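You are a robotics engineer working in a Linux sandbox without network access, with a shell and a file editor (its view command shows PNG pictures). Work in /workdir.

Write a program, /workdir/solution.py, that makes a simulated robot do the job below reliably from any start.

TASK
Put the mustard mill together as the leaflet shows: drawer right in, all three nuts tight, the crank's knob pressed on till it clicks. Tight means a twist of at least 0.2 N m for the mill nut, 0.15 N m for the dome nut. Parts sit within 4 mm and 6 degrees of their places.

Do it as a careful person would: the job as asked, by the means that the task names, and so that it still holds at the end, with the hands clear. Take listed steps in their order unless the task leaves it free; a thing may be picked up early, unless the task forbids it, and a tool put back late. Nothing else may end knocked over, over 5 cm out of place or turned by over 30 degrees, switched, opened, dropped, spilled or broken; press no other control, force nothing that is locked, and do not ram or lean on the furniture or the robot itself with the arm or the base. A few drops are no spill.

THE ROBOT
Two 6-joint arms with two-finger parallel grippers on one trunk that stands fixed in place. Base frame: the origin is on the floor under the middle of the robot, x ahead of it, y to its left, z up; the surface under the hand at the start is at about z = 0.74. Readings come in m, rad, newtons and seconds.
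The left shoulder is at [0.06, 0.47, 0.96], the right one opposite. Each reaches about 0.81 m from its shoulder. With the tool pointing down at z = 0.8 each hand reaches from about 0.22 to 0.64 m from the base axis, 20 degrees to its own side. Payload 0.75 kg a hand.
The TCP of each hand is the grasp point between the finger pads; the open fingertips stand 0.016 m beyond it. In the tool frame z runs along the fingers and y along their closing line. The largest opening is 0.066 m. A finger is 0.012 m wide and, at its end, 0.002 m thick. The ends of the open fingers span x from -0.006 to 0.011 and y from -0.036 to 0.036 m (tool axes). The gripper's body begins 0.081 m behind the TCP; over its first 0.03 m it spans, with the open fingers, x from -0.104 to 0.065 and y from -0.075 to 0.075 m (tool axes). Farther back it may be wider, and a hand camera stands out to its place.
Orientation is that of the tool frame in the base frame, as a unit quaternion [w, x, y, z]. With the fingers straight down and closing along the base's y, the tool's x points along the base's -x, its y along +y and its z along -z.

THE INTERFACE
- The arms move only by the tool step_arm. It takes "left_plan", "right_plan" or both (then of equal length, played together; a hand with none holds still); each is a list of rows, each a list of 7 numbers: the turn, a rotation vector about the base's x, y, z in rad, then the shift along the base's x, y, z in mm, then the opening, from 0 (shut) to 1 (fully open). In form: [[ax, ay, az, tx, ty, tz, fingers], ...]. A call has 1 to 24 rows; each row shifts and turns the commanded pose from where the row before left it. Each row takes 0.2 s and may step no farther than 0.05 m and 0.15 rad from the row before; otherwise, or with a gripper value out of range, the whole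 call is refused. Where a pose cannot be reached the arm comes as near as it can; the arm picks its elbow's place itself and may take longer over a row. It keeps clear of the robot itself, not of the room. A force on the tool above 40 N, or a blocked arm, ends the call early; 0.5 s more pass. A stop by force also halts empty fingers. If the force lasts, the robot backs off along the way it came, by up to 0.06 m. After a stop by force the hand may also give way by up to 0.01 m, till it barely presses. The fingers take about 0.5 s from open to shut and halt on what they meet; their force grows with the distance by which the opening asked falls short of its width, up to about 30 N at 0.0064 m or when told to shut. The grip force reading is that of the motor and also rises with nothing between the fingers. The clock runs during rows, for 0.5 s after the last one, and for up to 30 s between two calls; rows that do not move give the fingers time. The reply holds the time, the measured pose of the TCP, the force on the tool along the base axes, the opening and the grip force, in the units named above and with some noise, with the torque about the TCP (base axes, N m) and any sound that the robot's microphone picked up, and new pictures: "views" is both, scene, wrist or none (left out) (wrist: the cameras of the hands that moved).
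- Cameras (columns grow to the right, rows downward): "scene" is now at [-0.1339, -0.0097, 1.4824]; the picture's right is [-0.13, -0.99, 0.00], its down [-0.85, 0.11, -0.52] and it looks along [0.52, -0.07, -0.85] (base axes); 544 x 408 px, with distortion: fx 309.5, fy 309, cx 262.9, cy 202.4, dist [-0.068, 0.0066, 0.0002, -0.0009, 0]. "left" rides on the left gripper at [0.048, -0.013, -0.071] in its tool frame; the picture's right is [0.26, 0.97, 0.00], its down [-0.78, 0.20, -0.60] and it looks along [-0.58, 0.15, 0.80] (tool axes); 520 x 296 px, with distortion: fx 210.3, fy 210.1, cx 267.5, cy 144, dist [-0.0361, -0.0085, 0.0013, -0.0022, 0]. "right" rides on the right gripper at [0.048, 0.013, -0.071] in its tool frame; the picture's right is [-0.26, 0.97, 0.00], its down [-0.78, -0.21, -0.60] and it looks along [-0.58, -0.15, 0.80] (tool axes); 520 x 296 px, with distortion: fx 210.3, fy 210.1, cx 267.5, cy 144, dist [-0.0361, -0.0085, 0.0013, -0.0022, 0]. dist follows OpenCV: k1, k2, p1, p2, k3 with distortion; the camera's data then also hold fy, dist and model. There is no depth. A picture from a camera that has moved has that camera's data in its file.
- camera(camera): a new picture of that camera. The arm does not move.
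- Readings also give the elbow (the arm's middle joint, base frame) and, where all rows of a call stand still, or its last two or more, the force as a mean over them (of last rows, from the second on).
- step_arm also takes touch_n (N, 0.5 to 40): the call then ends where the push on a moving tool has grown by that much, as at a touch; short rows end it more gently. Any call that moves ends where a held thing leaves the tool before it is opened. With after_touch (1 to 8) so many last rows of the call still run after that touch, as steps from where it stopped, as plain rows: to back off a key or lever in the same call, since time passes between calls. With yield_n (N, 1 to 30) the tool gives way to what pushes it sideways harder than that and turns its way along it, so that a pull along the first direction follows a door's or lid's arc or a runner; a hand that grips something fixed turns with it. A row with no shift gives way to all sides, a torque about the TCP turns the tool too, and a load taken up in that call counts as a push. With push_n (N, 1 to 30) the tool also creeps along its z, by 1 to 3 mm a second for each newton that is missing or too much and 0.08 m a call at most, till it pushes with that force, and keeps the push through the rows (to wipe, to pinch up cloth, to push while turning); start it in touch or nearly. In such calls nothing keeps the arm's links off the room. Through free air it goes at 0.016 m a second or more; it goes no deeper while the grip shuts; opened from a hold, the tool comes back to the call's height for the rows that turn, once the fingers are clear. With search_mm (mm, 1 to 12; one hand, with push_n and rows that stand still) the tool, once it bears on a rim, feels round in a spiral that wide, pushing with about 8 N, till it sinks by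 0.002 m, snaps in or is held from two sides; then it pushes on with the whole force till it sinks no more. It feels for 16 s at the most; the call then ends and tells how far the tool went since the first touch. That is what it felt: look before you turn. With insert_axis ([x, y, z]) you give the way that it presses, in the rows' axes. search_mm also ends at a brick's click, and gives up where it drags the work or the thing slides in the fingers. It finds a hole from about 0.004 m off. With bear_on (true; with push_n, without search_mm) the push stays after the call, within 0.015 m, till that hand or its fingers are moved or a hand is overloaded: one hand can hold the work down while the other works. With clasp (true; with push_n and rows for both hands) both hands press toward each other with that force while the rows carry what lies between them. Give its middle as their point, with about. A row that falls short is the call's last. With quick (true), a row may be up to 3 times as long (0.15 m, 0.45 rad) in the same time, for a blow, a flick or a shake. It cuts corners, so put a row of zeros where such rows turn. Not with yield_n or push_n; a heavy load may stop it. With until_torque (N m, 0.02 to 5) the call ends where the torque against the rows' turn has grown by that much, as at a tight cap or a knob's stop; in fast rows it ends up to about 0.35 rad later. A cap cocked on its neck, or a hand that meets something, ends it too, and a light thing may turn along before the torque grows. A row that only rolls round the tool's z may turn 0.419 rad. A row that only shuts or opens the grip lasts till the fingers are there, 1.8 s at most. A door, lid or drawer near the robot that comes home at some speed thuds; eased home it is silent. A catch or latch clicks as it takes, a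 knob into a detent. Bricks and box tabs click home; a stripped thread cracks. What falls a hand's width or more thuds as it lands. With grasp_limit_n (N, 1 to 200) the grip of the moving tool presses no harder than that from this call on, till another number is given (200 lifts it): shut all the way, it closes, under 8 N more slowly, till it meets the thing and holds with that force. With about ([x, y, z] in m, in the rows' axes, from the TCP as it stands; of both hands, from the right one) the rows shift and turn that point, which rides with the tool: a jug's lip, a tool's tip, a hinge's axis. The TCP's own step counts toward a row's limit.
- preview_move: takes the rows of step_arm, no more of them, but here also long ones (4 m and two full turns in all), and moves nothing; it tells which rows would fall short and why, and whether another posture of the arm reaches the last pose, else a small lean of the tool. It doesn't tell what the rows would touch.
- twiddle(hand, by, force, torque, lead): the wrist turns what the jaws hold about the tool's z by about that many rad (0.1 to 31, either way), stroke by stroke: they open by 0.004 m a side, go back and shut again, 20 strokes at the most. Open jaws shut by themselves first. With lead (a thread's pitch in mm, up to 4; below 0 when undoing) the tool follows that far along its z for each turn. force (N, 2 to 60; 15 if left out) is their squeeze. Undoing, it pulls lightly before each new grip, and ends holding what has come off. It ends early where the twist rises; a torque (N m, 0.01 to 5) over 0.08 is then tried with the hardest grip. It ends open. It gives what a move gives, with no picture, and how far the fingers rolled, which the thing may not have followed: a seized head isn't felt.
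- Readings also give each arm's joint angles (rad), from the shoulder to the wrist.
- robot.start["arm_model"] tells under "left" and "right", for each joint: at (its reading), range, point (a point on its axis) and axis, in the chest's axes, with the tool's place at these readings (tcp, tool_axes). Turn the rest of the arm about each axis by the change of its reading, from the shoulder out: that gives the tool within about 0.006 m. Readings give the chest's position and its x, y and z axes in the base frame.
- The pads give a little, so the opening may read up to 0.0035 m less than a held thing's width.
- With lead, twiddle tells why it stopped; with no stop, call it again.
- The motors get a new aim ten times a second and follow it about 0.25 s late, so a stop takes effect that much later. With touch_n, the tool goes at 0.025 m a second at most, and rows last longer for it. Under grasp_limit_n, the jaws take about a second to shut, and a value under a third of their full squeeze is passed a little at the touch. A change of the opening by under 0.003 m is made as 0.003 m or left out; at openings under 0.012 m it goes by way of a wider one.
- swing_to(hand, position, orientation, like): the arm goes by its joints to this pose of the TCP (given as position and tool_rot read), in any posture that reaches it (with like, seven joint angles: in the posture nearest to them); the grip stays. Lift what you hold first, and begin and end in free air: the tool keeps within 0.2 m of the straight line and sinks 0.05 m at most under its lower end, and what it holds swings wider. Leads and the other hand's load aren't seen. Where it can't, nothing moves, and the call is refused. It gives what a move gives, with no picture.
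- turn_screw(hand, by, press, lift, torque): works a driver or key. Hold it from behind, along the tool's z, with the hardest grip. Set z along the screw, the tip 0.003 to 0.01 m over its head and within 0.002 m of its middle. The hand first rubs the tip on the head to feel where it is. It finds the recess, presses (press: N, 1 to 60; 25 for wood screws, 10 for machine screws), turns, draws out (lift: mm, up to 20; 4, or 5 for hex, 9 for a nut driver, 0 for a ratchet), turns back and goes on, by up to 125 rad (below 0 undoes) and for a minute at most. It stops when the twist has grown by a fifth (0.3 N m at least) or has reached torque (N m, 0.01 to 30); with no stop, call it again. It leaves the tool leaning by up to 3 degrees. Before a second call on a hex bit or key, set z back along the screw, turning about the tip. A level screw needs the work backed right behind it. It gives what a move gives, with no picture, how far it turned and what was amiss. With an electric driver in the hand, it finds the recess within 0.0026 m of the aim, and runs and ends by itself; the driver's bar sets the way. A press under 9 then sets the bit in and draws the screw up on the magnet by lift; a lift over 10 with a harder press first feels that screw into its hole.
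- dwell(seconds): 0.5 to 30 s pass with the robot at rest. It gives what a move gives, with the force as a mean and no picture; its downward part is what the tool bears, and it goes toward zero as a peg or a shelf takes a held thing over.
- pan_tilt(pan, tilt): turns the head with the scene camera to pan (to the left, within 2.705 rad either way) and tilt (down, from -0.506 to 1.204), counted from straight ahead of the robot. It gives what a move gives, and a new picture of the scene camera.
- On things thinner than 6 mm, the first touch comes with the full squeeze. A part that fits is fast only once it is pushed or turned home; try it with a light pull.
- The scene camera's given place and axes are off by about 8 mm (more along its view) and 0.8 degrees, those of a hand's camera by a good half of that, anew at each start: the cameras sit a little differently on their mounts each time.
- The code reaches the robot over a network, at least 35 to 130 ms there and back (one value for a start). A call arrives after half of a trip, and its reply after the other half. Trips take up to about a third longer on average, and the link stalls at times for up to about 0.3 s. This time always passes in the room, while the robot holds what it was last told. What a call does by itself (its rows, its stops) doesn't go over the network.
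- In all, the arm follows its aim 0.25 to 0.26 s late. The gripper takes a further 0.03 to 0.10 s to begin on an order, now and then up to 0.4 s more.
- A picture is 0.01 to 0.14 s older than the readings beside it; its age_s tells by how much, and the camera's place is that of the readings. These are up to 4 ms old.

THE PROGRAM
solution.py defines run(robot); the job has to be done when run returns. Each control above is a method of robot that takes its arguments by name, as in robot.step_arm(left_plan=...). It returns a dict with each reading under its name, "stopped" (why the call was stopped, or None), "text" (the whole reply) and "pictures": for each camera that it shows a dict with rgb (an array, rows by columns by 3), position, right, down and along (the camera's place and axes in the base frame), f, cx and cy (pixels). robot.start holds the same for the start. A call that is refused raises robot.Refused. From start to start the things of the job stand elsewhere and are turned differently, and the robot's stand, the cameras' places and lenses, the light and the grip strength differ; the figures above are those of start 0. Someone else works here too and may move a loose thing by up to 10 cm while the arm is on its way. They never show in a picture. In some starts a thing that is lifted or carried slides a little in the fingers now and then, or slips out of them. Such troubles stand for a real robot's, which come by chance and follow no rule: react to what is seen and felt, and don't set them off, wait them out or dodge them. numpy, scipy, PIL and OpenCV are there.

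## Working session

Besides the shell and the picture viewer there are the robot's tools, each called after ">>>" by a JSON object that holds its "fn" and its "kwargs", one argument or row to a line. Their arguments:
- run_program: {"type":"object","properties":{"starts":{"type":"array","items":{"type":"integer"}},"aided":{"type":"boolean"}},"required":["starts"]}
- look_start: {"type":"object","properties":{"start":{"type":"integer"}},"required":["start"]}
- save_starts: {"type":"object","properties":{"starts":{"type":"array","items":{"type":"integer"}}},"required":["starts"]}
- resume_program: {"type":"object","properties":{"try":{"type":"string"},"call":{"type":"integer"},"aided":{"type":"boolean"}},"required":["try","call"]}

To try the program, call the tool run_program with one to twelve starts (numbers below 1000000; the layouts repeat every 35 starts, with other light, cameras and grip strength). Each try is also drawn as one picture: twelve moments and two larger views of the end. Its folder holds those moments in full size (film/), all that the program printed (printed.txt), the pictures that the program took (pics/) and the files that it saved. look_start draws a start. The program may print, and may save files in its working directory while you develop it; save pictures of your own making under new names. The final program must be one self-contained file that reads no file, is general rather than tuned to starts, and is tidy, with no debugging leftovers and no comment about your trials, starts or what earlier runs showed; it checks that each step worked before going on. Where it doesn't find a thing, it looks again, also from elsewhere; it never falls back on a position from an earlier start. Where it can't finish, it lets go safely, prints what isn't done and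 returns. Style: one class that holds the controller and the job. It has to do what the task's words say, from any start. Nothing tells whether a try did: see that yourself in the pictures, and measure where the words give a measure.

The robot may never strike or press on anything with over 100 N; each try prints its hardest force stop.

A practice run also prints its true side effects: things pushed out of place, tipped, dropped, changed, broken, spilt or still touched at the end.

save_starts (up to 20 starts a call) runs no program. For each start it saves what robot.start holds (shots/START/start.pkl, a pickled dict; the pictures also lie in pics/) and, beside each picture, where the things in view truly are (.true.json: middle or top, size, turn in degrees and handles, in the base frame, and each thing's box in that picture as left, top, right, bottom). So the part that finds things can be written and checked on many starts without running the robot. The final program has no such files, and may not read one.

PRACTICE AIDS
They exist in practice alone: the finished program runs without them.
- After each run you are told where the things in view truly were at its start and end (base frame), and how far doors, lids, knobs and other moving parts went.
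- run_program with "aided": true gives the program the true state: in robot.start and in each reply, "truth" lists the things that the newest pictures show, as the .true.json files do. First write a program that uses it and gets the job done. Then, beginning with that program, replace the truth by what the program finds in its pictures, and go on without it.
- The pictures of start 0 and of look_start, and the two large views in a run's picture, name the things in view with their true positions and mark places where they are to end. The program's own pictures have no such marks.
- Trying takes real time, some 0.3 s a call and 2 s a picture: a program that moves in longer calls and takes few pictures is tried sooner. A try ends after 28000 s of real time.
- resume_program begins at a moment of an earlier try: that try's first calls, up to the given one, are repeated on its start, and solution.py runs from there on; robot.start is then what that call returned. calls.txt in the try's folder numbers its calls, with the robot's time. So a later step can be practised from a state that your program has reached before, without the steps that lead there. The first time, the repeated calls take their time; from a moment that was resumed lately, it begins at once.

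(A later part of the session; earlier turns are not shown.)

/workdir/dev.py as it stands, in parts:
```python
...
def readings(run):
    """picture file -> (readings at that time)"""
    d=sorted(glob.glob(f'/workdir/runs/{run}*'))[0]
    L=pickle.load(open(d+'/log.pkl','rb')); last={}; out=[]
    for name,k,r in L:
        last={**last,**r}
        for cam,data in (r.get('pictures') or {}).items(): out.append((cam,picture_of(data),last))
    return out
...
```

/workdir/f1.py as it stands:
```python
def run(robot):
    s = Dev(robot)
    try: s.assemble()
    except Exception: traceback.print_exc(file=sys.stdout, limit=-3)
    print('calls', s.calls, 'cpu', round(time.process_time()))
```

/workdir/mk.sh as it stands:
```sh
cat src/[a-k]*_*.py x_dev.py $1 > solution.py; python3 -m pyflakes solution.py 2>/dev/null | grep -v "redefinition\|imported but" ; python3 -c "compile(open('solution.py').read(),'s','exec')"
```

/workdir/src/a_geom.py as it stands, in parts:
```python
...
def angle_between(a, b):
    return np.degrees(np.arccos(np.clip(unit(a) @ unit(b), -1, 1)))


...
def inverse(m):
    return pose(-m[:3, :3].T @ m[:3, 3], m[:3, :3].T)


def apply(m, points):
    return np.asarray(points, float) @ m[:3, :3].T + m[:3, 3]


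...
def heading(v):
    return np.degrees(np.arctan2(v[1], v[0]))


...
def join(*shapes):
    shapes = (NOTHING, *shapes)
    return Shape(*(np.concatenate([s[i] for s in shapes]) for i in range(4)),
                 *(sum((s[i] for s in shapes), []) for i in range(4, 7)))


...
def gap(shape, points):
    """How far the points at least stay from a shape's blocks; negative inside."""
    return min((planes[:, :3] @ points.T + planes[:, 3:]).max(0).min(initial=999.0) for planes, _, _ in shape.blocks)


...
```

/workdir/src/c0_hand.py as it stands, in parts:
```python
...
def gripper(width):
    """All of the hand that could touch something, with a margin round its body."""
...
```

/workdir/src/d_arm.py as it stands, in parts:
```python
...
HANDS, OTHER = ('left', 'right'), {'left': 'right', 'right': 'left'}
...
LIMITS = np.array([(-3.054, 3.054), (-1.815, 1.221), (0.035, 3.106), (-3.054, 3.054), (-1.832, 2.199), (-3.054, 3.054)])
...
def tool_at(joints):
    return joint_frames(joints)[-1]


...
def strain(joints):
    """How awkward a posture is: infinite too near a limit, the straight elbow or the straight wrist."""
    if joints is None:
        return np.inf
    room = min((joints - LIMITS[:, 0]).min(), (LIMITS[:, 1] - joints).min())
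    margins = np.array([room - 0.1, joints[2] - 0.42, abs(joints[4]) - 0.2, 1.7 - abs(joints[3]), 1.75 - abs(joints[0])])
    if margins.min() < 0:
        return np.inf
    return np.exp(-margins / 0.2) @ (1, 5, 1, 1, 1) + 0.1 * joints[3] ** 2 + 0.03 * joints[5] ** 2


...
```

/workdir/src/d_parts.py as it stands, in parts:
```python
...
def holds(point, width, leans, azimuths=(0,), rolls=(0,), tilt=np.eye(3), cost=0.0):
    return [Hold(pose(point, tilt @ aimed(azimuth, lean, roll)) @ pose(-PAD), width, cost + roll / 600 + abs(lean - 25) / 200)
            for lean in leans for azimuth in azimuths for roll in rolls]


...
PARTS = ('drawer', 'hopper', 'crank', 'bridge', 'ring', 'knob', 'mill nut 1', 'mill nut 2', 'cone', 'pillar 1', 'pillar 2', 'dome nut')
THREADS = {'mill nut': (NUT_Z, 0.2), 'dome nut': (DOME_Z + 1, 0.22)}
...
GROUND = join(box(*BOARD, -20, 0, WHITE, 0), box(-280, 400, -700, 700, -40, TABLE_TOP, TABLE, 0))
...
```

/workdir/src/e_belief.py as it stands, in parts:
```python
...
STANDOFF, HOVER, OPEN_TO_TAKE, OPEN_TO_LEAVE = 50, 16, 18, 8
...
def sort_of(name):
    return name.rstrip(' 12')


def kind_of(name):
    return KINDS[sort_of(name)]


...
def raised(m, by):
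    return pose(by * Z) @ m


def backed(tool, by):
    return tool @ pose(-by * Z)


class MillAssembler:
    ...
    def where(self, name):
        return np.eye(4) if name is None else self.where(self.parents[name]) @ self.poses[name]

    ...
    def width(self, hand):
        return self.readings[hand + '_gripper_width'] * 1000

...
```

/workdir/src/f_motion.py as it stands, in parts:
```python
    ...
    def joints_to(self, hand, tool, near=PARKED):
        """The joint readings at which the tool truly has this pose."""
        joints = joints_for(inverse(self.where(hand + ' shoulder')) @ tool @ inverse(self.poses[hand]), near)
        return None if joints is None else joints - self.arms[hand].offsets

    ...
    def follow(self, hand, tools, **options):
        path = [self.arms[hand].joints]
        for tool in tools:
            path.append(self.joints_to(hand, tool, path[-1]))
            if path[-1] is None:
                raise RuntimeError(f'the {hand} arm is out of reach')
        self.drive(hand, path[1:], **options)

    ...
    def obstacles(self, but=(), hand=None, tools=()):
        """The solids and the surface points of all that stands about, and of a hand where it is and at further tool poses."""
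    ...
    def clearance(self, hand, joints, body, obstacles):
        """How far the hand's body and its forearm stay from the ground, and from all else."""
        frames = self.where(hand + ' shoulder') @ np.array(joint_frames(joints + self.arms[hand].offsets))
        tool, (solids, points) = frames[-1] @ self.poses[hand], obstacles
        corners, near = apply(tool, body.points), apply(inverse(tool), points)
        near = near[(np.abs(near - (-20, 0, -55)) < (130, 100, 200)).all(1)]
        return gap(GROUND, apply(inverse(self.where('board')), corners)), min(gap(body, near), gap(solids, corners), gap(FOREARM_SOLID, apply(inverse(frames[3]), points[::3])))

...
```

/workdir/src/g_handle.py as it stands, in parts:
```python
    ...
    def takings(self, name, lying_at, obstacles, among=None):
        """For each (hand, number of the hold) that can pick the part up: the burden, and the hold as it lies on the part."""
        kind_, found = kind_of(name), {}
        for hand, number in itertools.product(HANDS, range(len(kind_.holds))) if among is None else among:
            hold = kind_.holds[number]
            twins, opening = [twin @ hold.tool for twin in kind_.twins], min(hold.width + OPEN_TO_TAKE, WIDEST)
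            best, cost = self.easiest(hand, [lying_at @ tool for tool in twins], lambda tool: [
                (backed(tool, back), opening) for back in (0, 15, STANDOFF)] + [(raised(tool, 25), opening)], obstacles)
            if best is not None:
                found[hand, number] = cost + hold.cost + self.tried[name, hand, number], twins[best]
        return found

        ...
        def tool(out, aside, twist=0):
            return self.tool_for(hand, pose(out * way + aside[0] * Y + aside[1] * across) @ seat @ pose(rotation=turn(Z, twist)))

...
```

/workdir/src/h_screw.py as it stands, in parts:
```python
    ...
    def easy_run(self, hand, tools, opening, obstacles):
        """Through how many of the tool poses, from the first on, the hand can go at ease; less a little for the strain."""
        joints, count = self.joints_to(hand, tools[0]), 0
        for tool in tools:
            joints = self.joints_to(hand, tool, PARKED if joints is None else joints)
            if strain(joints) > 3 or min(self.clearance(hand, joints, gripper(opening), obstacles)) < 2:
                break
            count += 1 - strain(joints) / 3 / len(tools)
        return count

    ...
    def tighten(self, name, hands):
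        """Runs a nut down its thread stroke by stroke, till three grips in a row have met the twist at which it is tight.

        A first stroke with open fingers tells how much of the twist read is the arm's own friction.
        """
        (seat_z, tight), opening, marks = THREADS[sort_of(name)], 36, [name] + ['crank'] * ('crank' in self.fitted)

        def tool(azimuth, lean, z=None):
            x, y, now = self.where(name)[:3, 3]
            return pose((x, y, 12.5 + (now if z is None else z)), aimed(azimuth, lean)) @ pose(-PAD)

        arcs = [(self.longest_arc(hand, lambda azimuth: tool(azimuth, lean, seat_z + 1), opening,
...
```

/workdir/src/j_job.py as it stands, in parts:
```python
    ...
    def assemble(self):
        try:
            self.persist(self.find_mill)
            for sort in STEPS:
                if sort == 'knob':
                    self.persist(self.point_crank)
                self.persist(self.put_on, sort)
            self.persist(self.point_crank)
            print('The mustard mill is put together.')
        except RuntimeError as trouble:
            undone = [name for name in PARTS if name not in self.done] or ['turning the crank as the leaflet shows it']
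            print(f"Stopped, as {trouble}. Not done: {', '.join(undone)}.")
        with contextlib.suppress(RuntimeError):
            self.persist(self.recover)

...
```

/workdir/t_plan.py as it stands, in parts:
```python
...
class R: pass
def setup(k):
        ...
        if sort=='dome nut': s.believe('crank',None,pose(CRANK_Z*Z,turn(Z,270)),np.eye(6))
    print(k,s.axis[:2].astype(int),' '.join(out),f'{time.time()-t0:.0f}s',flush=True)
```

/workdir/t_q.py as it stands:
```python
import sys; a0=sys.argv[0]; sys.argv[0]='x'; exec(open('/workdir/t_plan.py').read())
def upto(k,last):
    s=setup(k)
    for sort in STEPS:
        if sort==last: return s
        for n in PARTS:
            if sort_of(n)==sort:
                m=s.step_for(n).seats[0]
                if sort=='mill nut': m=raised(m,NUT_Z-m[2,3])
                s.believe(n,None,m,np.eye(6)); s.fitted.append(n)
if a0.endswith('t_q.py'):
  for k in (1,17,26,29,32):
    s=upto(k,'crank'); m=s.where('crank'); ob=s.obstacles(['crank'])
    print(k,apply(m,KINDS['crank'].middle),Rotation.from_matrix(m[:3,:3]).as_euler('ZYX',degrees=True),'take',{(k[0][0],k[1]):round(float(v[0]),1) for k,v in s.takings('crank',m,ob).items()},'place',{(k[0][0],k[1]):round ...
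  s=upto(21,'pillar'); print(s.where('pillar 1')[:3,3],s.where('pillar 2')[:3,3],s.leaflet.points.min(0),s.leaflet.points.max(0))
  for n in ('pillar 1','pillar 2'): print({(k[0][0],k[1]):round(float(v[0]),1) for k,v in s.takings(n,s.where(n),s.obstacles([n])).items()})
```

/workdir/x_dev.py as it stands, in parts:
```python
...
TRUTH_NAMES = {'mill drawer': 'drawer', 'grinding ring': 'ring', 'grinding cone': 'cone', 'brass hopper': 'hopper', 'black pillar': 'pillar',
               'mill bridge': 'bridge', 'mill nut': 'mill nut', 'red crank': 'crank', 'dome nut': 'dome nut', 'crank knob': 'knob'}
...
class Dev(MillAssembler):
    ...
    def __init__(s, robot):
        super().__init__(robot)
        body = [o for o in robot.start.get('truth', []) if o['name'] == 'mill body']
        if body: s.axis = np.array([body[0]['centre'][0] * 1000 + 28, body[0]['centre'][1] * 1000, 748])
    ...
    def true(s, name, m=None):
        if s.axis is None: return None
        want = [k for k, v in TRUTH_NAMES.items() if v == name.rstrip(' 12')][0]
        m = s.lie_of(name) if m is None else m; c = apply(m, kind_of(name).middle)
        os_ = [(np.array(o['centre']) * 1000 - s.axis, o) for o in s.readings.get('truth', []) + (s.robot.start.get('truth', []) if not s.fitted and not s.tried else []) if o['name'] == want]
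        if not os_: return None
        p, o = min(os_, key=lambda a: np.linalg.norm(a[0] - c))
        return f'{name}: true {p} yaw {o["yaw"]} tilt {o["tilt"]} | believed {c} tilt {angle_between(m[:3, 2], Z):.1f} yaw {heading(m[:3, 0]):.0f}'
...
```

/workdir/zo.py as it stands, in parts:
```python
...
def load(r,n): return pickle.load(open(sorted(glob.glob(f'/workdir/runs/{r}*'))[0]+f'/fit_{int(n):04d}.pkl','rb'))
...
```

```bash
cd /workdir && cat > t_r.py <<'E'
import sys; sys.argv[0]='y'; exec(open('/workdir/t_q.py').read().replace("a0=sys.argv[0]","a0='y'"))
s=upto(21,'pillar'); n='pillar 1'; m=s.where(n); print(m[:3,3]); ob=s.obstacles([n]); K=kind_of(n)
for i,h in enumerate(K.holds):
    res=[]
    for j,tw in enumerate(K.twins[:24]):
        T=m@tw@h.tool; q=s.joints_to('right',T)
        if q is not None: res.append((round(strain(q),1),j*15,np.round(q,2),np.round(s.clearance('right',q,gripper(36),ob),1)))
    res.sort(key=lambda r:r[0])
    print(i,round(angle_between(h.tool[:3,2],-Z)),res[:1])
E
OMP_NUM_THREADS=1 python3 t_r.py
```

```text
[ 225.  -266.    -7.8]
0 0 []
1 15 []
2 25 []
3 35 []
4 45 []
5 50 [(inf, 285, array([ 0.3,  1.3,  0.4, -0.6,  0.7,  0.8]), array([39.4, 84.3]))]
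6 50 [(inf, 285, array([ 0.3,  1.3,  0.5, -0.6,  0.6, -2.3]), array([ 7.9, 22.9]))]
7 60 [(inf, 285, array([ 0.4,  1.2,  0.7, -1.1,  0.5,  1.3]), array([26.2, 63.9]))]
8 60 [(inf, 285, array([ 0.4,  1.2,  0.8, -1.2,  0.4, -1.7]), array([-7.6, 13.5]))]
9 70 [(inf, 285, array([ 0.4,  1.2,  0.8, -1.8,  0.5,  2. ]), array([11.1, 40.8]))]
10 70 [(inf, 285, array([ 0.4,  1.2,  0.8, -1.8,  0.5, -1.1]), array([-13. ,  25.8]))]
11 80 [(inf, 285, array([ 0.4,  1.3,  0.8,  1. , -0.6, -0.8]), array([-2.9, 17.6]))]
12 80 [(inf, 285, array([ 0.4,  1.3,  0.8,  1. , -0.6,  2.4]), array([8.5, 9.2]))]
13 90 [(inf, 285, array([ 0.4,  1.4,  0.8,  0.8, -0.8, -0.6]), array([-15.3, -13.3]))]
14 90 [(inf, 285, array([ 0.4,  1.4,  0.8,  0.8, -0.7,  2.5]), array([ -6.3, -22.3]))]
```

View /workdir/shots/21/pics/000_scene.png

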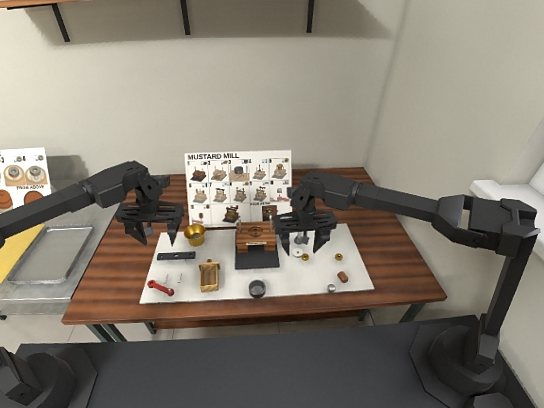

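```bash
cd /workdir && cat > t_r.py <<'E'
import sys; sys.argv[0]='y'; exec(open('/workdir/t_q.py').read().replace("a0=sys.argv[0]","a0='y'"))
np.set_printoptions(precision=2)
s=upto(21,'pillar'); n='pillar 1'; m=s.where(n); print(m[:3,3]); ob=s.obstacles([n]); K=kind_of(n)
for i,h in enumerate(K.holds):
    res=[]
    for j,tw in enumerate(K.twins[:24]):
        T=m@tw@h.tool; q=s.joints_to('right',T)
        if q is not None: res.append((round(q[1],3),j*15,np.round(q,2),np.round(s.clearance('right',q,gripper(36),ob),1)))
    res.sort(key=lambda r:r[0])
    print(i,round(angle_between(h.tool[:3,2],-Z)),res[:2])
import json,glob
for k in range(35):
    T=json.load(open(glob.glob(f'/workdir/shots/{k}/pics/*scene.true.json')[0])); T=T if isinstance(T,list) else T['things']
    ax=[o for o in T if o['name']=='mill body'][0]['centre']
    print(k,[(o['name'],[round(x*1000) for x in o['centre']],o['tilt']) for o in T if o['name'] in TRUTH_NAMES and not(-225<(o['centre'][0]-ax[0])*1000-28<85 and abs(o['centre'][1]-ax[1])<.38)], len([o for o in T if o['name'] in TRUTH_NAMES]))
E
OMP_NUM_THREADS=1 python3 t_r.py
```

```text
[ 225.01 -265.97   -7.8 ]
0 0 []
1 15 []
2 25 []
3 35 []
4 45 []
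5 50 [(np.float64(1.214), 300, array([ 0.28,  1.21,  0.64, -0.22,  0.43,  0.28]), array([ 39.4, 102.8])), (np.float64(1.228), 315, array([ 0.21,  1.23,  0.61,  0.36,  0.47, -0.46]), array([ 37.9, 131.8]))]
6 50 [(np.float64(1.19), 300, array([ 0.28,  1.19,  0.71, -0.25,  0.38, -2.83]), array([ 7.9, 25.1])), (np.float64(1.202), 315, array([0.21, 1.2 , 0.69, 0.41, 0.42, 2.63]), array([ 7.9, 22.4]))]
7 60 [(np.float64(1.156), 300, array([ 0.28,  1.16,  0.86, -0.96,  0.13,  1.02]), array([26.2, 64.4])), (np.float64(1.166), 315, array([ 0.2 ,  1.17,  0.84,  1.11,  0.21, -1.21]), array([26.2, 60. ]))]
8 60 [(np.float64(1.153), 300, array([ 0.28,  1.15,  0.9 , -1.18,  0.12, -1.9 ]), array([-7.6, 13.4])), (np.float64(1.164), 315, array([0.2 , 1.16, 0.88, 1.25, 0.2 , 1.79]), array([-7.6, 16.8]))]
9 70 [(np.float64(1.165), 300, array([ 0.29,  1.17,  0.97,  0.53, -0.24, -0.47]), array([11.1, 33.2])), (np.float64(1.175), 315, array([ 0.19,  1.17,  0.95, -0.84, -0.29,  0.74]), array([11.1, 39.8]))]
10 70 [(np.float64(1.175), 300, array([ 0.29,  1.17,  0.98,  0.49, -0.26,  2.71]), array([-13. ,  26.1])), (np.float64(1.184), 315, array([ 0.19,  1.18,  0.96, -0.79, -0.3 , -2.46]), array([-13. ,  24.8]))]
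11 80 [(np.float64(1.218), 300, array([ 0.29,  1.22,  0.99,  0.28, -0.48, -0.23]), array([-2.9, 17.7])), (np.float64(1.228), 315, array([ 0.19,  1.23,  0.97, -0.49, -0.5 ,  0.4 ]), array([-2.9, 18. ]))]
12 80 [(np.float64(1.237), 300, array([ 0.29,  1.24,  0.99,  0.28, -0.49,  2.92]), array([ 8.5, 10.3])), (np.float64(1.247), 315, array([ 0.19,  1.25,  0.96, -0.48, -0.51, -2.76]), array([8.5, 9.2]))]
13 90 [(np.float64(1.307), 300, array([ 0.29,  1.31,  0.94,  0.21, -0.69, -0.16]), array([-15.3, -13.3])), (np.float64(1.317), 315, array([ 0.19,  1.32,  0.92, -0.36, -0.7 ,  0.28]), array([-15.3,   6.8]))]
14 90 [(np.float64(1.334), 300, array([ 0.29,  1.33,  0.92,  0.21, -0.69,  2.98]), array([ -6.3, -22.3])), (np.float64(1.345), 315, array([ 0.19,  1.34,  0.89, -0.36, -0.7 , -2.86]), array([-6.3,  6.8]))]
0 [('black pillar', [629, -342, 749], 90)] 12
1 [] 12
2 [('black pillar', [689, -361, 769], 0)] 12
3 [('black pillar', [667, -338, 769], 0)] 12
4 [] 12
5 [] 12
6 [('black pillar', [579, -346, 749], 90)] 12
7 [] 12
8 [] 12
9 [('black pillar', [752, -271, 769], 0)] 12
10 [] 12
11 [('black pillar', [718, -374, 769], 0)] 12
12 [] 12
13 [('black pillar', [699, -278, 769], 0)] 12
14 [] 12
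15 [] 12
16 [] 12
17 [] 12
18 [] 12
19 [] 12
20 [] 12
21 [('black pillar', [785, -283, 769], 0)] 12
22 [('black pillar', [711, -272, 769], 0)] 12
23 [] 12
24 [] 12
25 [] 12
26 [] 12
27 [] 12
28 [] 12
29 [('black pillar', [696, -309, 769], 0)] 12
30 [('black pillar', [714, -278, 769], 0), ('black pillar', [668, -176, 765], 49)] 12
31 [] 12
32 [] 12
33 [('black pillar', [760, -300, 769], 0)] 12
34 [] 12
```

```bash
cd /workdir && python3 - <<'E'
p='src/d_arm.py'; s=open(p).read()
s=s.replace("""    if margins.min() < 0:
        return np.inf
    return np.exp(-margins / 0.2) @ (1, 5, 1, 1, 1) + 0.1 * joints[3] ** 2 + 0.03 * joints[5] ** 2
""","""    if margins.min() < -0.07:
        return np.inf
    return np.exp(-margins / 0.2) @ (1, 5, 1, 1, 1) - 200 * min(margins.min(), 0) + 0.1 * joints[3] ** 2 + 0.03 * joints[5] ** 2
""")
open(p,'w').write(s)
E
sh mk.sh f1.py; export OMP_NUM_THREADS=1; (timeout 560 python3 t_plan.py $(seq 0 2 34) > /tmp/a.txt 2>&1 &  timeout 560 python3 t_plan.py $(seq 1 2 33) > /tmp/b.txt 2>&1; wait); cat /tmp/a.txt /tmp/b.txt | sort -n
```

```text
0 [510 -67] co:r21>(-60,-150) dr:r1 ri:r3 co:r1 ho:l2 pi:r2 pi:r8>(-195,60) pi:l3 br:l8 mi:r3 mi:r3 cr:l7 do:r3 kn:r2 10s
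1 [560 -17] co:r22>(-60,-150) dr:l3 ri:r4 co:r1 ho:l2 pi:r3 pi:r5>(-195,60) pi:l4 br:l11>(-195,90) br:r8 mi:r3 mi:r6 cr:l8 do:r4 kn:r2 8s
2 [ 510 -117] dr:r1 ri:r3 co:r0 ho:r2 pi:r2 pi:r5>(-195,120) pi:l4 br:l8>(-195,150) br:r5 mi:r3 mi:r3 cr:l5 do:r3 kn:r2 9s
3 [510 -67] dr:l3>(-188,106) dr:r1 ri:r3 co:r1 ho:l2 pi:r2 pi:r4>(-195,60) pi:l3 br:l8 mi:r3 mi:r3 cr:l14>(-195,52) cr:l6 do:r3 kn:r2 9s
4 [560 -17] co:r22>(-60,-150) dr:l3 ri:r4 co:r1 ho:l2 pi:r3 pi:r4>(-195,60) pi:l4 br:l11>(-195,90) br:r8 mi:r3 mi:r5 cr:l5 do:r4 kn:r2 8s
5 [560 -17] dr:r2 ri:r4 co:r1 ho:l2 pi:r3 pi:r5>(-195,60) pi:l4 br:l11>(-195,90) br:r8 mi:r3 mi:r6 cr:l5 do:r4 kn:r2 7s
6 [ 460 -117] co:r21>(-60,-150) dr:r1 ri:r3 co:r0 ho:r2 pi:r2 pi:r9>(-195,150) pi:l3 br:l7 mi:r2 mi:r3 cr:l3 do:r3 kn:r2 13s
7 [510 -17] ri:r25>(-195,-120) dr:l3 ri:r4 co:r1 ho:l1 pi:r2 pi:r3>(-195,30) pi:l2 br:l3 mi:r3 mi:r4 cr:l6 do:r4 kn:r2 12s
8 [560 -17] dr:l3 ri:r4 co:r1 ho:l1 pi:r3 pi:r5>(-195,60) pi:l4 br:l11>(-195,90) br:r8 mi:r3 mi:r6 cr:l5 do:r4 kn:r2 7s
9 [560 -17] dr:l3 ri:r4 co:r1 ho:l2 pi:r3 pi:r6>(-195,60) pi:l4 br:l11>(-195,90) br:r8 mi:r3 mi:r6 cr:l6 do:r4 kn:r3 7s
10 [560 -17] ri:r25>(-195,-150) dr:l3 ri:r4 co:r1 ho:l2 pi:r3 pi:r4>(-195,60) pi:l4 br:l11>(-195,90) br:r8 mi:r3 mi:r5 cr:l10>(-195,52) cr:l6 do:r4 kn:r2 11s
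11 [ 510 -117] ri:l27>(-15,150) dr:l2>(-192,120) dr:r1 ri:r5 co:r1 ho:l1>(-135,150) ho:r1 pi:r2 pi:r5>(-195,120) pi:l4 br:l8>(-195,150) br:r5 mi:r3 mi:r3 cr:l11>(-195,112) cr:r7 do:r3 kn:r2 13s
12 [ 510 -117] dr:r4 ri:r3 co:r0 ho:l1>(-135,150) ho:r1 pi:r2 pi:r4>(-195,120) pi:l4 br:l8>(-195,150) br:r5 mi:r3 mi:r3 cr:l12>(-195,112) cr:r7 do:r3 kn:r2 12s
13 [510 -67] dr:r3 ri:r3 co:r1 ho:l2 pi:r2 pi:r4>(-195,60) pi:l3 br:l8 mi:r3 mi:r3 cr:l3 do:r3 kn:r2 9s
14 [560 -17] dr:l3>(-188,106) dr:r2 ri:r4 co:r1 ho:l1 pi:r3 pi:r4>(-195,60) pi:l4 br:l11>(-195,90) br:r8 mi:r3 mi:r5 cr:l6 do:r4 kn:r4 7s
15 [560 -17] co:r22>(-60,-150) dr:l3>(-188,106) dr:r2 ri:r4 co:r1 ho:l1 pi:r3 pi:r4>(-195,60) pi:l4 br:l11>(-195,90) br:r8 mi:r3 mi:r5 cr:l4 do:r4 kn:r4 8s
16 [ 510 -167] dr:l2>(-192,180) dr:r1 ri:r3 co:r0 ho:l1>(-135,150) ho:r1 pi:r2 pi:r5>(-195,180) pi:l5 br:l8>(-195,180) br:r5 mi:r2 mi:r3 cr:l10>(-195,142) cr:r3 do:r3 kn:r2 13s
17 [560 -17] dr:l2 ri:r5 co:r1 ho:l2 pi:r3 pi:r4>(-195,60) pi:l4 br:l11>(-195,90) br:r8 mi:r3 mi:r5 cr:l7 do:r4 kn:r2 7s
18 [560 -17] dr:l3 ri:r4 co:r1 ho:l1 pi:r3 pi:r5>(-195,60) pi:l4 br:l11>(-195,90) br:r8 mi:r3 mi:r5 cr:l4 do:r4 kn:r2 7s
19 [560 -17] dr:l4 ri:r4 co:r1 ho:l2 pi:r3 pi:r4>(-195,60) pi:l4 br:l11>(-195,90) br:r8 mi:r3 mi:r6 cr:l10>(-195,52) cr:l6 do:r4 kn:r2 8s
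20 [ 410 -167] ri:r25>(-135,-150) dr:r3 ri:r4 co:r0 ho:r1 pi:r2 pi:r2 br:r3 mi:r2 mi:r2 cr:r4 do:r2 kn:r3 13s
21 [560 -17] ri:r25>(-195,-150) dr:l3>(-188,106) dr:r2 ri:r4 co:r1 ho:l1 pi:r3 pi:r17>(-195,30) pi:l4 br:l11>(-195,90) br:r8 mi:r3 mi:r6 cr:l9 do:r4 kn:r3 11s
22 [560 -17] dr:l3 ri:r4 co:r1 ho:l2 pi:r3 pi:r5>(-195,60) pi:l4 br:l11>(-195,120) br:r8 mi:r3 mi:r6 cr:l14>(-195,82) cr:l6 do:r4 kn:r2 7s
23 [560 -17] co:r22>(-60,-150) dr:l3 ri:r4 co:r1 ho:l1 pi:r3 pi:r5>(-195,60) pi:l4 br:l11>(-195,90) br:r8 mi:r3 mi:r5 cr:l2 do:r4 kn:r4 8s
24 [510 -67] co:r21>(-60,-150) dr:l2>(-188,106) dr:r1 ri:r3 co:r1 ho:l2 pi:r2 pi:r4>(-195,60) pi:l3 br:l8 mi:r3 mi:r5 cr:l7 do:r3 kn:r2 9s
25 [560 -17] dr:l3 ri:r4 co:r1 ho:l2 pi:r3 pi:r5>(-195,60) pi:l4 br:l11>(-195,120) br:r8 mi:r3 mi:r5 cr:l9 do:r4 kn:r2 8s
26 [560 -67] dr:l2>(-188,106) dr:r1 ri:r4 co:r1 ho:l1>(-165,60) ho:r1 pi:r3 pi:r5>(-195,120) pi:l4 br:l9>(-195,150) br:r6 mi:r3 mi:r4 cr:l8 do:r4 kn:r4 8s
27 [560 -17] ri:r25>(-195,-150) co:r22>(-60,-150) dr:r3 ri:r4 co:r1 ho:l2 pi:r3 pi:r4>(-195,60) pi:l4 br:l11>(-195,90) br:r8 mi:r3 mi:r5 cr:l5 do:r4 kn:r2 10s
28 [560 -17] ri:r25>(-195,-150) co:r22>(-60,-150) dr:l3 ri:r4 co:r1 ho:l2 pi:r3 pi:r4>(-195,60) pi:l4 br:l11>(-195,90) br:r8 mi:r3 mi:r6 cr:l5 do:r4 kn:r2 10s
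29 [560 -67] dr:l3>(-188,106) dr:r1 ri:r3 co:r1 ho:l1>(-165,60) ho:r1 pi:r3 pi:r5>(-195,120) pi:l4 br:l9>(-195,150) br:r6 mi:r3 mi:r4 cr:l8 do:r3 kn:r1 8s
30 [560 -17] ri:r25>(-195,-180) co:r22>(-60,-150) dr:l3 ri:r4 co:r1 ho:l2 pi:r4 pi:r5>(-195,60) pi:l4 br:l11>(-195,90) br:r8 mi:r3 mi:r5 cr:l7 do:r4 kn:r2 11s
31 [ 510 -167] dr:r2 ri:r4 co:r0 ho:r1 pi:r2 pi:r5>(-195,180) pi:l5 br:l8>(-195,180) br:r5 mi:r2 mi:r3 cr:l8>(-195,142) cr:r3 do:r3 kn:r3 11s
32 [460 -17] dr:l5 ri:r4 co:r1 ho:l1 pi:r2 pi:r2>(-195,0) pi:l2 br:l2 mi:r3 mi:r3 cr:l8 do:r3 kn:r2 10s
33 [560 -17] ri:r25>(-195,-180) dr:l2 ri:r4 co:r1 ho:l1 pi:r3 pi:r6>(-195,60) pi:l4 br:l11>(-195,90) br:r8 mi:r3 mi:r5 cr:l12>(-195,82) cr:l6 do:r4 kn:r2 10s
34 [560 -17] dr:l6>(-165,93) dr:r2 ri:r4 co:r1 ho:l2 pi:r3 pi:r4>(-195,60) pi:l4 br:l11>(-195,90) br:r8 mi:r3 mi:r6 cr:l5 do:r4 kn:r2 7s
```

```bash
cd /workdir && cat > t_dry.py <<'E'
import sys; ks=list(map(int,sys.argv[1:])); sys.argv[0]='y'; exec(open('/workdir/t_plan.py').read())
Dev0=Dev
class Refused(Exception): pass
R.Refused=Refused
class Dev(Dev0):
    ev=None; worst=0; rows=0
    def say(s,*a):
        if a[0] in ('TROUBLE',): print('   ',*a)
        if a[0]=='friction': s.ev.append(f'arc {a[1][0]}{a[2]}:{a[3]-a[4]}')
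        if a[0]=='LEAD': s.ev.append(f'lead {a[1][0][0]}{a[1][1]},{a[1][2]}:{a[2]:.0f}/{a[3]}')
        if a[0]=='PRESS': s.ev.append(f'press {a[2][0]}{a[3]}:{a[1]:.1f}')
        if a[0]=='post' and not a[1]: s.ev.append('nopost '+str(s.unsure))
    def checkpoint(s,t): pass
    def find_mill(s): pass
    def find_parts(s):
        for n in PARTS: s.parts.add(n)
    def take_command(s,h): pass
    def drive(s,hand,path,free=True,force=(0,0,0)):
        s.arms[hand].joints=np.array(path[-1]); s.poses[hand+' joints']=tool_at(path[-1]); s.rows+=len(path)
        for q in path:
            if ((q<LIMITS[:,0])|(q>LIMITS[:,1])).any(): s.ev.append(f'LIMIT {s.unsure} {q}'); break
        if force[2]<-10: s.sounds.append('snap')
        s.readings['stopped']=None
    def set_opening(s,hand,o):
        s.arms[hand].opening=o; s.readings[hand+'_gripper_width']=min(o,66)/1000
    def grip(s,hand,name,w): s.set_opening(hand,w)
    def look(s,hand,*names): return {s.arms[hand].load,'mill',*names}
    def twist_after(s,hand,name,tools):
        s.follow(hand,tools); 
        if s.width(hand)>30: return 0
        s.poses[name][2,3]=THREADS[sort_of(name)][0]; return 1
for k in ks:
    t0=time.time(); s=setup(k); s.ev=[]
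    import io
    b=io.StringIO()
    with contextlib.redirect_stdout(b): s.assemble()
    print(k,s.axis[:2].astype(int),s.rows,'|'.join(s.ev),f'{time.time()-t0:.0f}s',b.getvalue().replace('The mustard mill is put together.','OK').strip()[:900],flush=True)
E
export OMP_NUM_THREADS=1; (timeout 560 python3 t_dry.py 0 2 16 20 6 > /tmp/a.txt 2>&1 &  timeout 560 python3 t_dry.py 1 7 32 26 21 > /tmp/b.txt 2>&1; wait); cat /tmp/a.txt /tmp/b.txt
```

```text
0 [510 -67] 3679 arc r0:150|arc l45:105|lead l70,0:6/5|arc r25:125|lead l45,0:18/40|lead r70,30:18/24|lead r70,-15:9/8|press r[30, 15]:2.7 21s OK
2 [ 510 -117] 1169  12s Trouble: no hand can bring the bridge to its place.
    TROUBLE no hand can bring the bridge to its place ['put_on:1849']
Trouble: no hand can bring the bridge to its place.
    TROUBLE no hand can bring the bridge to its place ['put_on:1849']
Trouble: no hand can bring the bridge to its place.
    TROUBLE no hand can bring the bridge to its place ['put_on:1849']
Trouble: no hand can bring the bridge to its place.
    TROUBLE no hand can bring the bridge to its place ['put_on:1849']
Trouble: no hand can bring the bridge to its place.
    TROUBLE no hand can bring the bridge to its place ['put_on:1849']
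Trouble: no hand can bring the bridge to its place.
    TROUBLE no hand can bring the bridge to its place ['put_on:1849']
Trouble: no hand can bring the bridge to its place.
    TROUBLE no hand can bring the bridge to its place ['put_on:1849']
Stopped, as the trouble lasts. Not done: crank
16 [ 510 -167] 1305  14s Trouble: no hand can bring the bridge to its place.
    TROUBLE no hand can bring the bridge to its place ['put_on:1849']
Trouble: no hand can bring the bridge to its place.
    TROUBLE no hand can bring the bridge to its place ['put_on:1849']
Trouble: no hand can bring the bridge to its place.
    TROUBLE no hand can bring the bridge to its place ['put_on:1849']
Trouble: no hand can bring the bridge to its place.
    TROUBLE no hand can bring the bridge to its place ['put_on:1849']
Trouble: no hand can bring the bridge to its place.
    TROUBLE no hand can bring the bridge to its place ['put_on:1849']
Trouble: no hand can bring the bridge to its place.
    TROUBLE no hand can bring the bridge to its place ['put_on:1849']
Trouble: no hand can bring the bridge to its place.
    TROUBLE no hand can bring the bridge to its place ['put_on:1849']
Stopped, as the trouble lasts. Not done: crank
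20 [ 410 -167] 3195 arc r0:150|arc r0:150|nopost crank|lead l45,0:11/10|LIMIT dome nut [ 0.5  0.8  0.6  0.3  2.2 -2.2]|LIMIT dome nut [ 0.6  0.9  0.5  0.3  2.2 -2.6]|arc r35:150 25s Trouble: the right arm has no clear way.
    TROUBLE the right arm has no clear way ['put_on:1851', 'move:1999', 'move:1499', 'place:1464', 'travel:1260', 'route:1250']
Trouble: the right arm is out of reach.
    TROUBLE the right arm is out of reach ['put_on:1844', 'secure:2003', 'secure:1828', 'tighten:1584', 'draw_back:1483', 'slide:2012', 'slide:1184']
Trouble: the right arm is out of reach.
    TROUBLE the right arm is out of reach ['recover:1869', 'draw_back:1483', 'slide:2012', 'slide:1184', 'follow:1170']
Trouble: the right arm is out of reach.
    TROUBLE the right arm is out of reach ['recover:1869', 'draw_back:1483', 'slide:2012', 'slide:1184', 'follow:1170']
Trouble: the right arm is out of reach.
    TROUBLE the right arm is out of reach ['recover:1869', 'draw_back:1483', 'slide:2012', 'slide:1184', 'follow:1170']
Trouble: the right arm is out of reach.
    TROUBLE the right
6 [ 460 -117] 3722 nopost drawer|arc r0:150|arc r0:150|lead l70,0:3/2|arc r0:150|lead r45,30:20/40|lead r70,30:16/22|lead r70,-15:9/8|press r[30, 0]:0.8 25s Trouble: the right arm has no clear way.
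    TROUBLE the right arm has no clear way ['put_on:1851', 'move:1999', 'move:1499', 'place:1464', 'travel:1260', 'route:1250']
OK
1 [560 -17] 1190 nopost drawer 9s Trouble: no hand can bring the bridge to its place.
    TROUBLE no hand can bring the bridge to its place ['put_on:1849']
Trouble: no hand can bring the bridge to its place.
    TROUBLE no hand can bring the bridge to its place ['put_on:1849']
Trouble: no hand can bring the bridge to its place.
    TROUBLE no hand can bring the bridge to its place ['put_on:1849']
Trouble: no hand can bring the bridge to its place.
    TROUBLE no hand can bring the bridge to its place ['put_on:1849']
Trouble: no hand can bring the bridge to its place.
    TROUBLE no hand can bring the bridge to its place ['put_on:1849']
Trouble: no hand can bring the bridge to its place.
    TROUBLE no hand can bring the bridge to its place ['put_on:1849']
Trouble: no hand can bring the bridge to its place.
    TROUBLE no hand can bring the bridge to its place ['put_on:1849']
Stopped, as the trouble lasts. Not done: crank
7 [510 -17] 3595 arc r40:150|arc l45:135|lead l70,0:6/5|arc r45:115|lead l45,0:21/40|lead r45,-15:22/21|press r[45, 15]:3.4 23s OK
32 [460 -17] 3439 arc r0:150|arc l25:150|lead l45,30:11/10|arc r35:80|lead l45,0:22/40|lead r45,-30:15/20|lead r70,-15:8/7|press r[255, 0]:2.3 22s OK
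26 [560 -67] 1278  11s Trouble: no hand can bring the bridge to its place.
    TROUBLE no hand can bring the bridge to its place ['put_on:1849']
Trouble: no hand can bring the bridge to its place.
    TROUBLE no hand can bring the bridge to its place ['put_on:1849']
Trouble: no hand can bring the bridge to its place.
    TROUBLE no hand can bring the bridge to its place ['put_on:1849']
Trouble: no hand can bring the bridge to its place.
    TROUBLE no hand can bring the bridge to its place ['put_on:1849']
Trouble: no hand can bring the bridge to its place.
    TROUBLE no hand can bring the bridge to its place ['put_on:1849']
Trouble: no hand can bring the bridge to its place.
    TROUBLE no hand can bring the bridge to its place ['put_on:1849']
Trouble: no hand can bring the bridge to its place.
    TROUBLE no hand can bring the bridge to its place ['put_on:1849']
Stopped, as the trouble lasts. Not done: crank
21 [560 -17] 1350  13s Trouble: no hand can bring the bridge to its place.
    TROUBLE no hand can bring the bridge to its place ['put_on:1849']
Trouble: no hand can bring the bridge to its place.
    TROUBLE no hand can bring the bridge to its place ['put_on:1849']
Trouble: no hand can bring the bridge to its place.
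    TROUBLE no hand can bring the bridge to its place ['put_on:1849']
Trouble: no hand can bring the bridge to its place.
    TROUBLE no hand can bring the bridge to its place ['put_on:1849']
Trouble: no hand can bring the bridge to its place.
    TROUBLE no hand can bring the bridge to its place ['put_on:1849']
Trouble: no hand can bring the bridge to its place.
    TROUBLE no hand can bring the bridge to its place ['put_on:1849']
Trouble: no hand can bring the bridge to its place.
    TROUBLE no hand can bring the bridge to its place ['put_on:1849']
Stopped, as the trouble lasts. Not done: crank
```

```bash
cd /workdir && python3 - <<'E'
p='src/g_handle.py'; s=open(p).read()
s=s.replace("""        kind_, found = kind_of(name), {}
        for hand, number in itertools.product(HANDS, range(len(kind_.holds))) if among is None else among:
            hold = kind_.holds[number]
            twins, opening""","""        kind_, found = kind_of(name), {}
        lying_at = raised(lying_at, max(-gap(GROUND, apply(inverse(self.where('board')) @ lying_at, kind_.skin)), 0))
        for hand, number in itertools.product(HANDS, range(len(kind_.holds))) if among is None else among:
            hold = kind_.holds[number]
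            twins, opening""")
open(p,'w').write(s)
p='src/h_screw.py'; s=open(p).read()
s=s.replace('''        """Through how many of the tool poses, from the first on, the hand can go at ease; less a little for the strain."""''',
'''        """Through how many of the tool poses the hand can go at ease, free to draw back; less a little for the strain."""''')
s=s.replace("""            if strain(joints) > 3 or min(self.clearance(hand, joints, gripper(opening), obstacles)) < 2:
                break
""","""            if strain(joints) > 3 or strain(self.joints_to(hand, backed(tool, STANDOFF), joints)) > 8 or (
                    min(self.clearance(hand, joints, gripper(opening), obstacles)) < 2):
                break
""")
open(p,'w').write(s)
p='t_dry.py'; s=open(p).read()
s=s.replace("""        if a[0] in ('TROUBLE',): print('   ',*a)""","""        if a[0] in ('TROUBLE',) and len([e for e in s.ev if 'TROUBLE' in e])<2: s.ev.append(' '.join(map(str,(*a,s.unsure))))""")
s=s.replace("b.getvalue().replace('The mustard mill is put together.','OK').strip()[:900]","b.getvalue().replace('The mustard mill is put together.','OK').strip().split('\\n')[-1][:100]")
open(p,'w').write(s)
E
grep -n "def gap" -A12 src/a_geom.py; sh mk.sh f1.py
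export OMP_NUM_THREADS=1; (timeout 560 python3 t_dry.py 2 16 20 6 > /tmp/a.txt 2>&1 &  timeout 560 python3 t_dry.py 1 32 26 21 > /tmp/b.txt 2>&1; wait); cat /tmp/a.txt /tmp/b.txt
```

```text
252:def gap(shape, points):
253-    """How far the points at least stay from a shape's blocks; negative inside."""
254-    return min((planes[:, :3] @ points.T + planes[:, 3:]).max(0).min(initial=999.0) for planes, _, _ in shape.blocks)
255-
256-
257-def cast(shape, eye, rays):
258-    """Depth, in ray lengths, and colour of what each ray from the eye meets first."""
259-    depth, colours = np.full(len(rays), np.inf), np.full(len(rays), -1)
260-    with np.errstate(divide='ignore', invalid='ignore'):
261-        for planes, colour, bores in shape.blocks:
262-            slope = rays @ planes[:, :3].T
263-            t = -(planes[:, :3] @ eye + planes[:, 3]) / slope
264-            near = np.where(slope < 0, t, -np.inf).max(1)
2 [ 510 -117] 3631 arc r0:150|arc r25:135|lead l45,0:6/5|arc r45:95|lead l45,0:14/40|lead r45,-30:20/28|lead r45,0:11/10|press r[285, 0]:1.4 21s OK
16 [ 510 -167] 3858 arc r0:150|arc r15:150|lead l45,-15:9/10|arc r45:95|lead r45,30:17/39|lead r70,30:15/24|lead r70,-15:12/11|press r[30, 0]:1.0 24s OK
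20 [ 410 -167] 3679 TROUBLE the right arm has no clear way ['put_on:1853', 'move:2001', 'move:1500', 'place:1465', 'travel:1260', 'route:1250'] ring|arc r0:150|arc r0:150|nopost crank|lead l45,0:11/10|arc r30:130|lead r45,15:23/40|lead r70,15:13/19|lead r70,-15:9/8|press r[30, 0]:0.7 27s OK
6 [ 460 -117] 3707 nopost drawer|TROUBLE the right arm has no clear way ['put_on:1853', 'move:2001', 'move:1500', 'place:1465', 'travel:1260', 'route:1250'] ring|arc r0:150|arc r15:150|lead l70,0:3/2|arc r0:150|lead r45,30:20/40|lead r70,30:15/22|lead r70,-15:10/9|press r[30, 0]:0.8 25s OK
1 [560 -17] 3518 nopost drawer|arc r50:125|arc l50:110|lead l70,0:6/5|arc r50:95|lead l45,0:20/40|lead r45,-15:23/22|press r[30, 25]:4.5 19s OK
32 [460 -17] 3439 arc r0:150|arc l25:150|lead l45,30:11/10|arc r35:80|lead l45,0:22/40|lead r45,-30:15/20|lead r70,-15:8/7|press r[255, 0]:2.3 22s OK
26 [560 -67] 3618 arc r30:140|arc l50:80|lead l45,0:6/5|arc r50:80|lead l45,0:16/40|lead r45,0:27/26|press r[30, 25]:3.8 18s OK
21 [560 -17] 3706 arc r50:125|arc l50:110|lead l70,0:9/8|arc r50:95|lead l45,0:20/40|lead r45,-15:23/22|press r[30, 25]:4.5 22s OK
```

```bash
cd /workdir && cat > t_r.py <<'E'
import sys; sys.argv=['t_dry.py']; exec(open('/workdir/t_dry.py').read())
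class D2(Dev):
    def route(s,hand,goal):
        try: return super().route(hand,goal)
        except RuntimeError:
            arm=s.arms[hand]; ob=s.obstacles(hand=OTHER[hand]); body=gripper(round(max(arm.opening,s.width(hand))))
            T=s.where(hand+' shoulder')@tool_at(goal)
            print(arm.load,arm.joints,goal,T[:3,3],heading(T[:3,2]),angle_between(T[:3,2],-Z),heading(T[:3,0]))
            print([np.round(s.clearance(hand,q,body,ob)) for q in (arm.joints,goal)])
            for up in range(0,120,12): print(up,np.round(s.clearance(hand,s.joints_to(hand,raised(T,up)),body,ob)),np.round(s.clearance(hand,s.joints_to(hand,backed(T,up)),body,ob)))
            raise SystemExit
Dev=D2
for k in (20,6):
    s=setup(k); s.ev=[]
    try: s.assemble()
    except SystemExit: pass
E
OMP_NUM_THREADS=1 python3 t_r.py
```

```text
ring [ 0.3  0.4  2.1  0.5  1.2 -2.7] [ 0.9  0.4  2.  -1.1  0.6  1.8] [ -1.7  -0.  111.7] -8.002079919034787e-14 39.99999999999997 180.0
[array([39., 39.]), array([94., 11.])]
0 [94. 11.] [94. 11.]
12 [106.  13.] [103.  15.]
24 [118.  14.] [112.  19.]
36 [130.  16.] [121.  23.]
48 [142.  19.] [130.  27.]
60 [154.  22.] [140.  31.]
72 [166.  26.] [149.  35.]
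84 [178.  29.] [158.  41.]
96 [190.  34.] [167.  53.]
108 [202.  43.] [176.  65.]
ring [ 0.6  0.3  2.7 -0.1 -0.7  0. ] [ 1.   0.5  1.8 -1.3  0.7  1.9] [ -3.2   0.  111.3] 3.24400064221516e-14 50.000000000000064 -179.99999999999997
[array([41., 20.]), array([94., 14.])]
0 [94. 14.] [94. 14.]
12 [106.  15.] [102.  18.]
24 [118.  15.] [109.  22.]
36 [130.  16.] [117.  26.]
48 [142.  18.] [125.  29.]
60 [154.  21.] [132.  33.]
72 [166.  24.] [140.  37.]
84 [178.  29.] [148.  46.]
96 [190.  38.] [156.  56.]
108 [202.  48.] [163.  65.]
```

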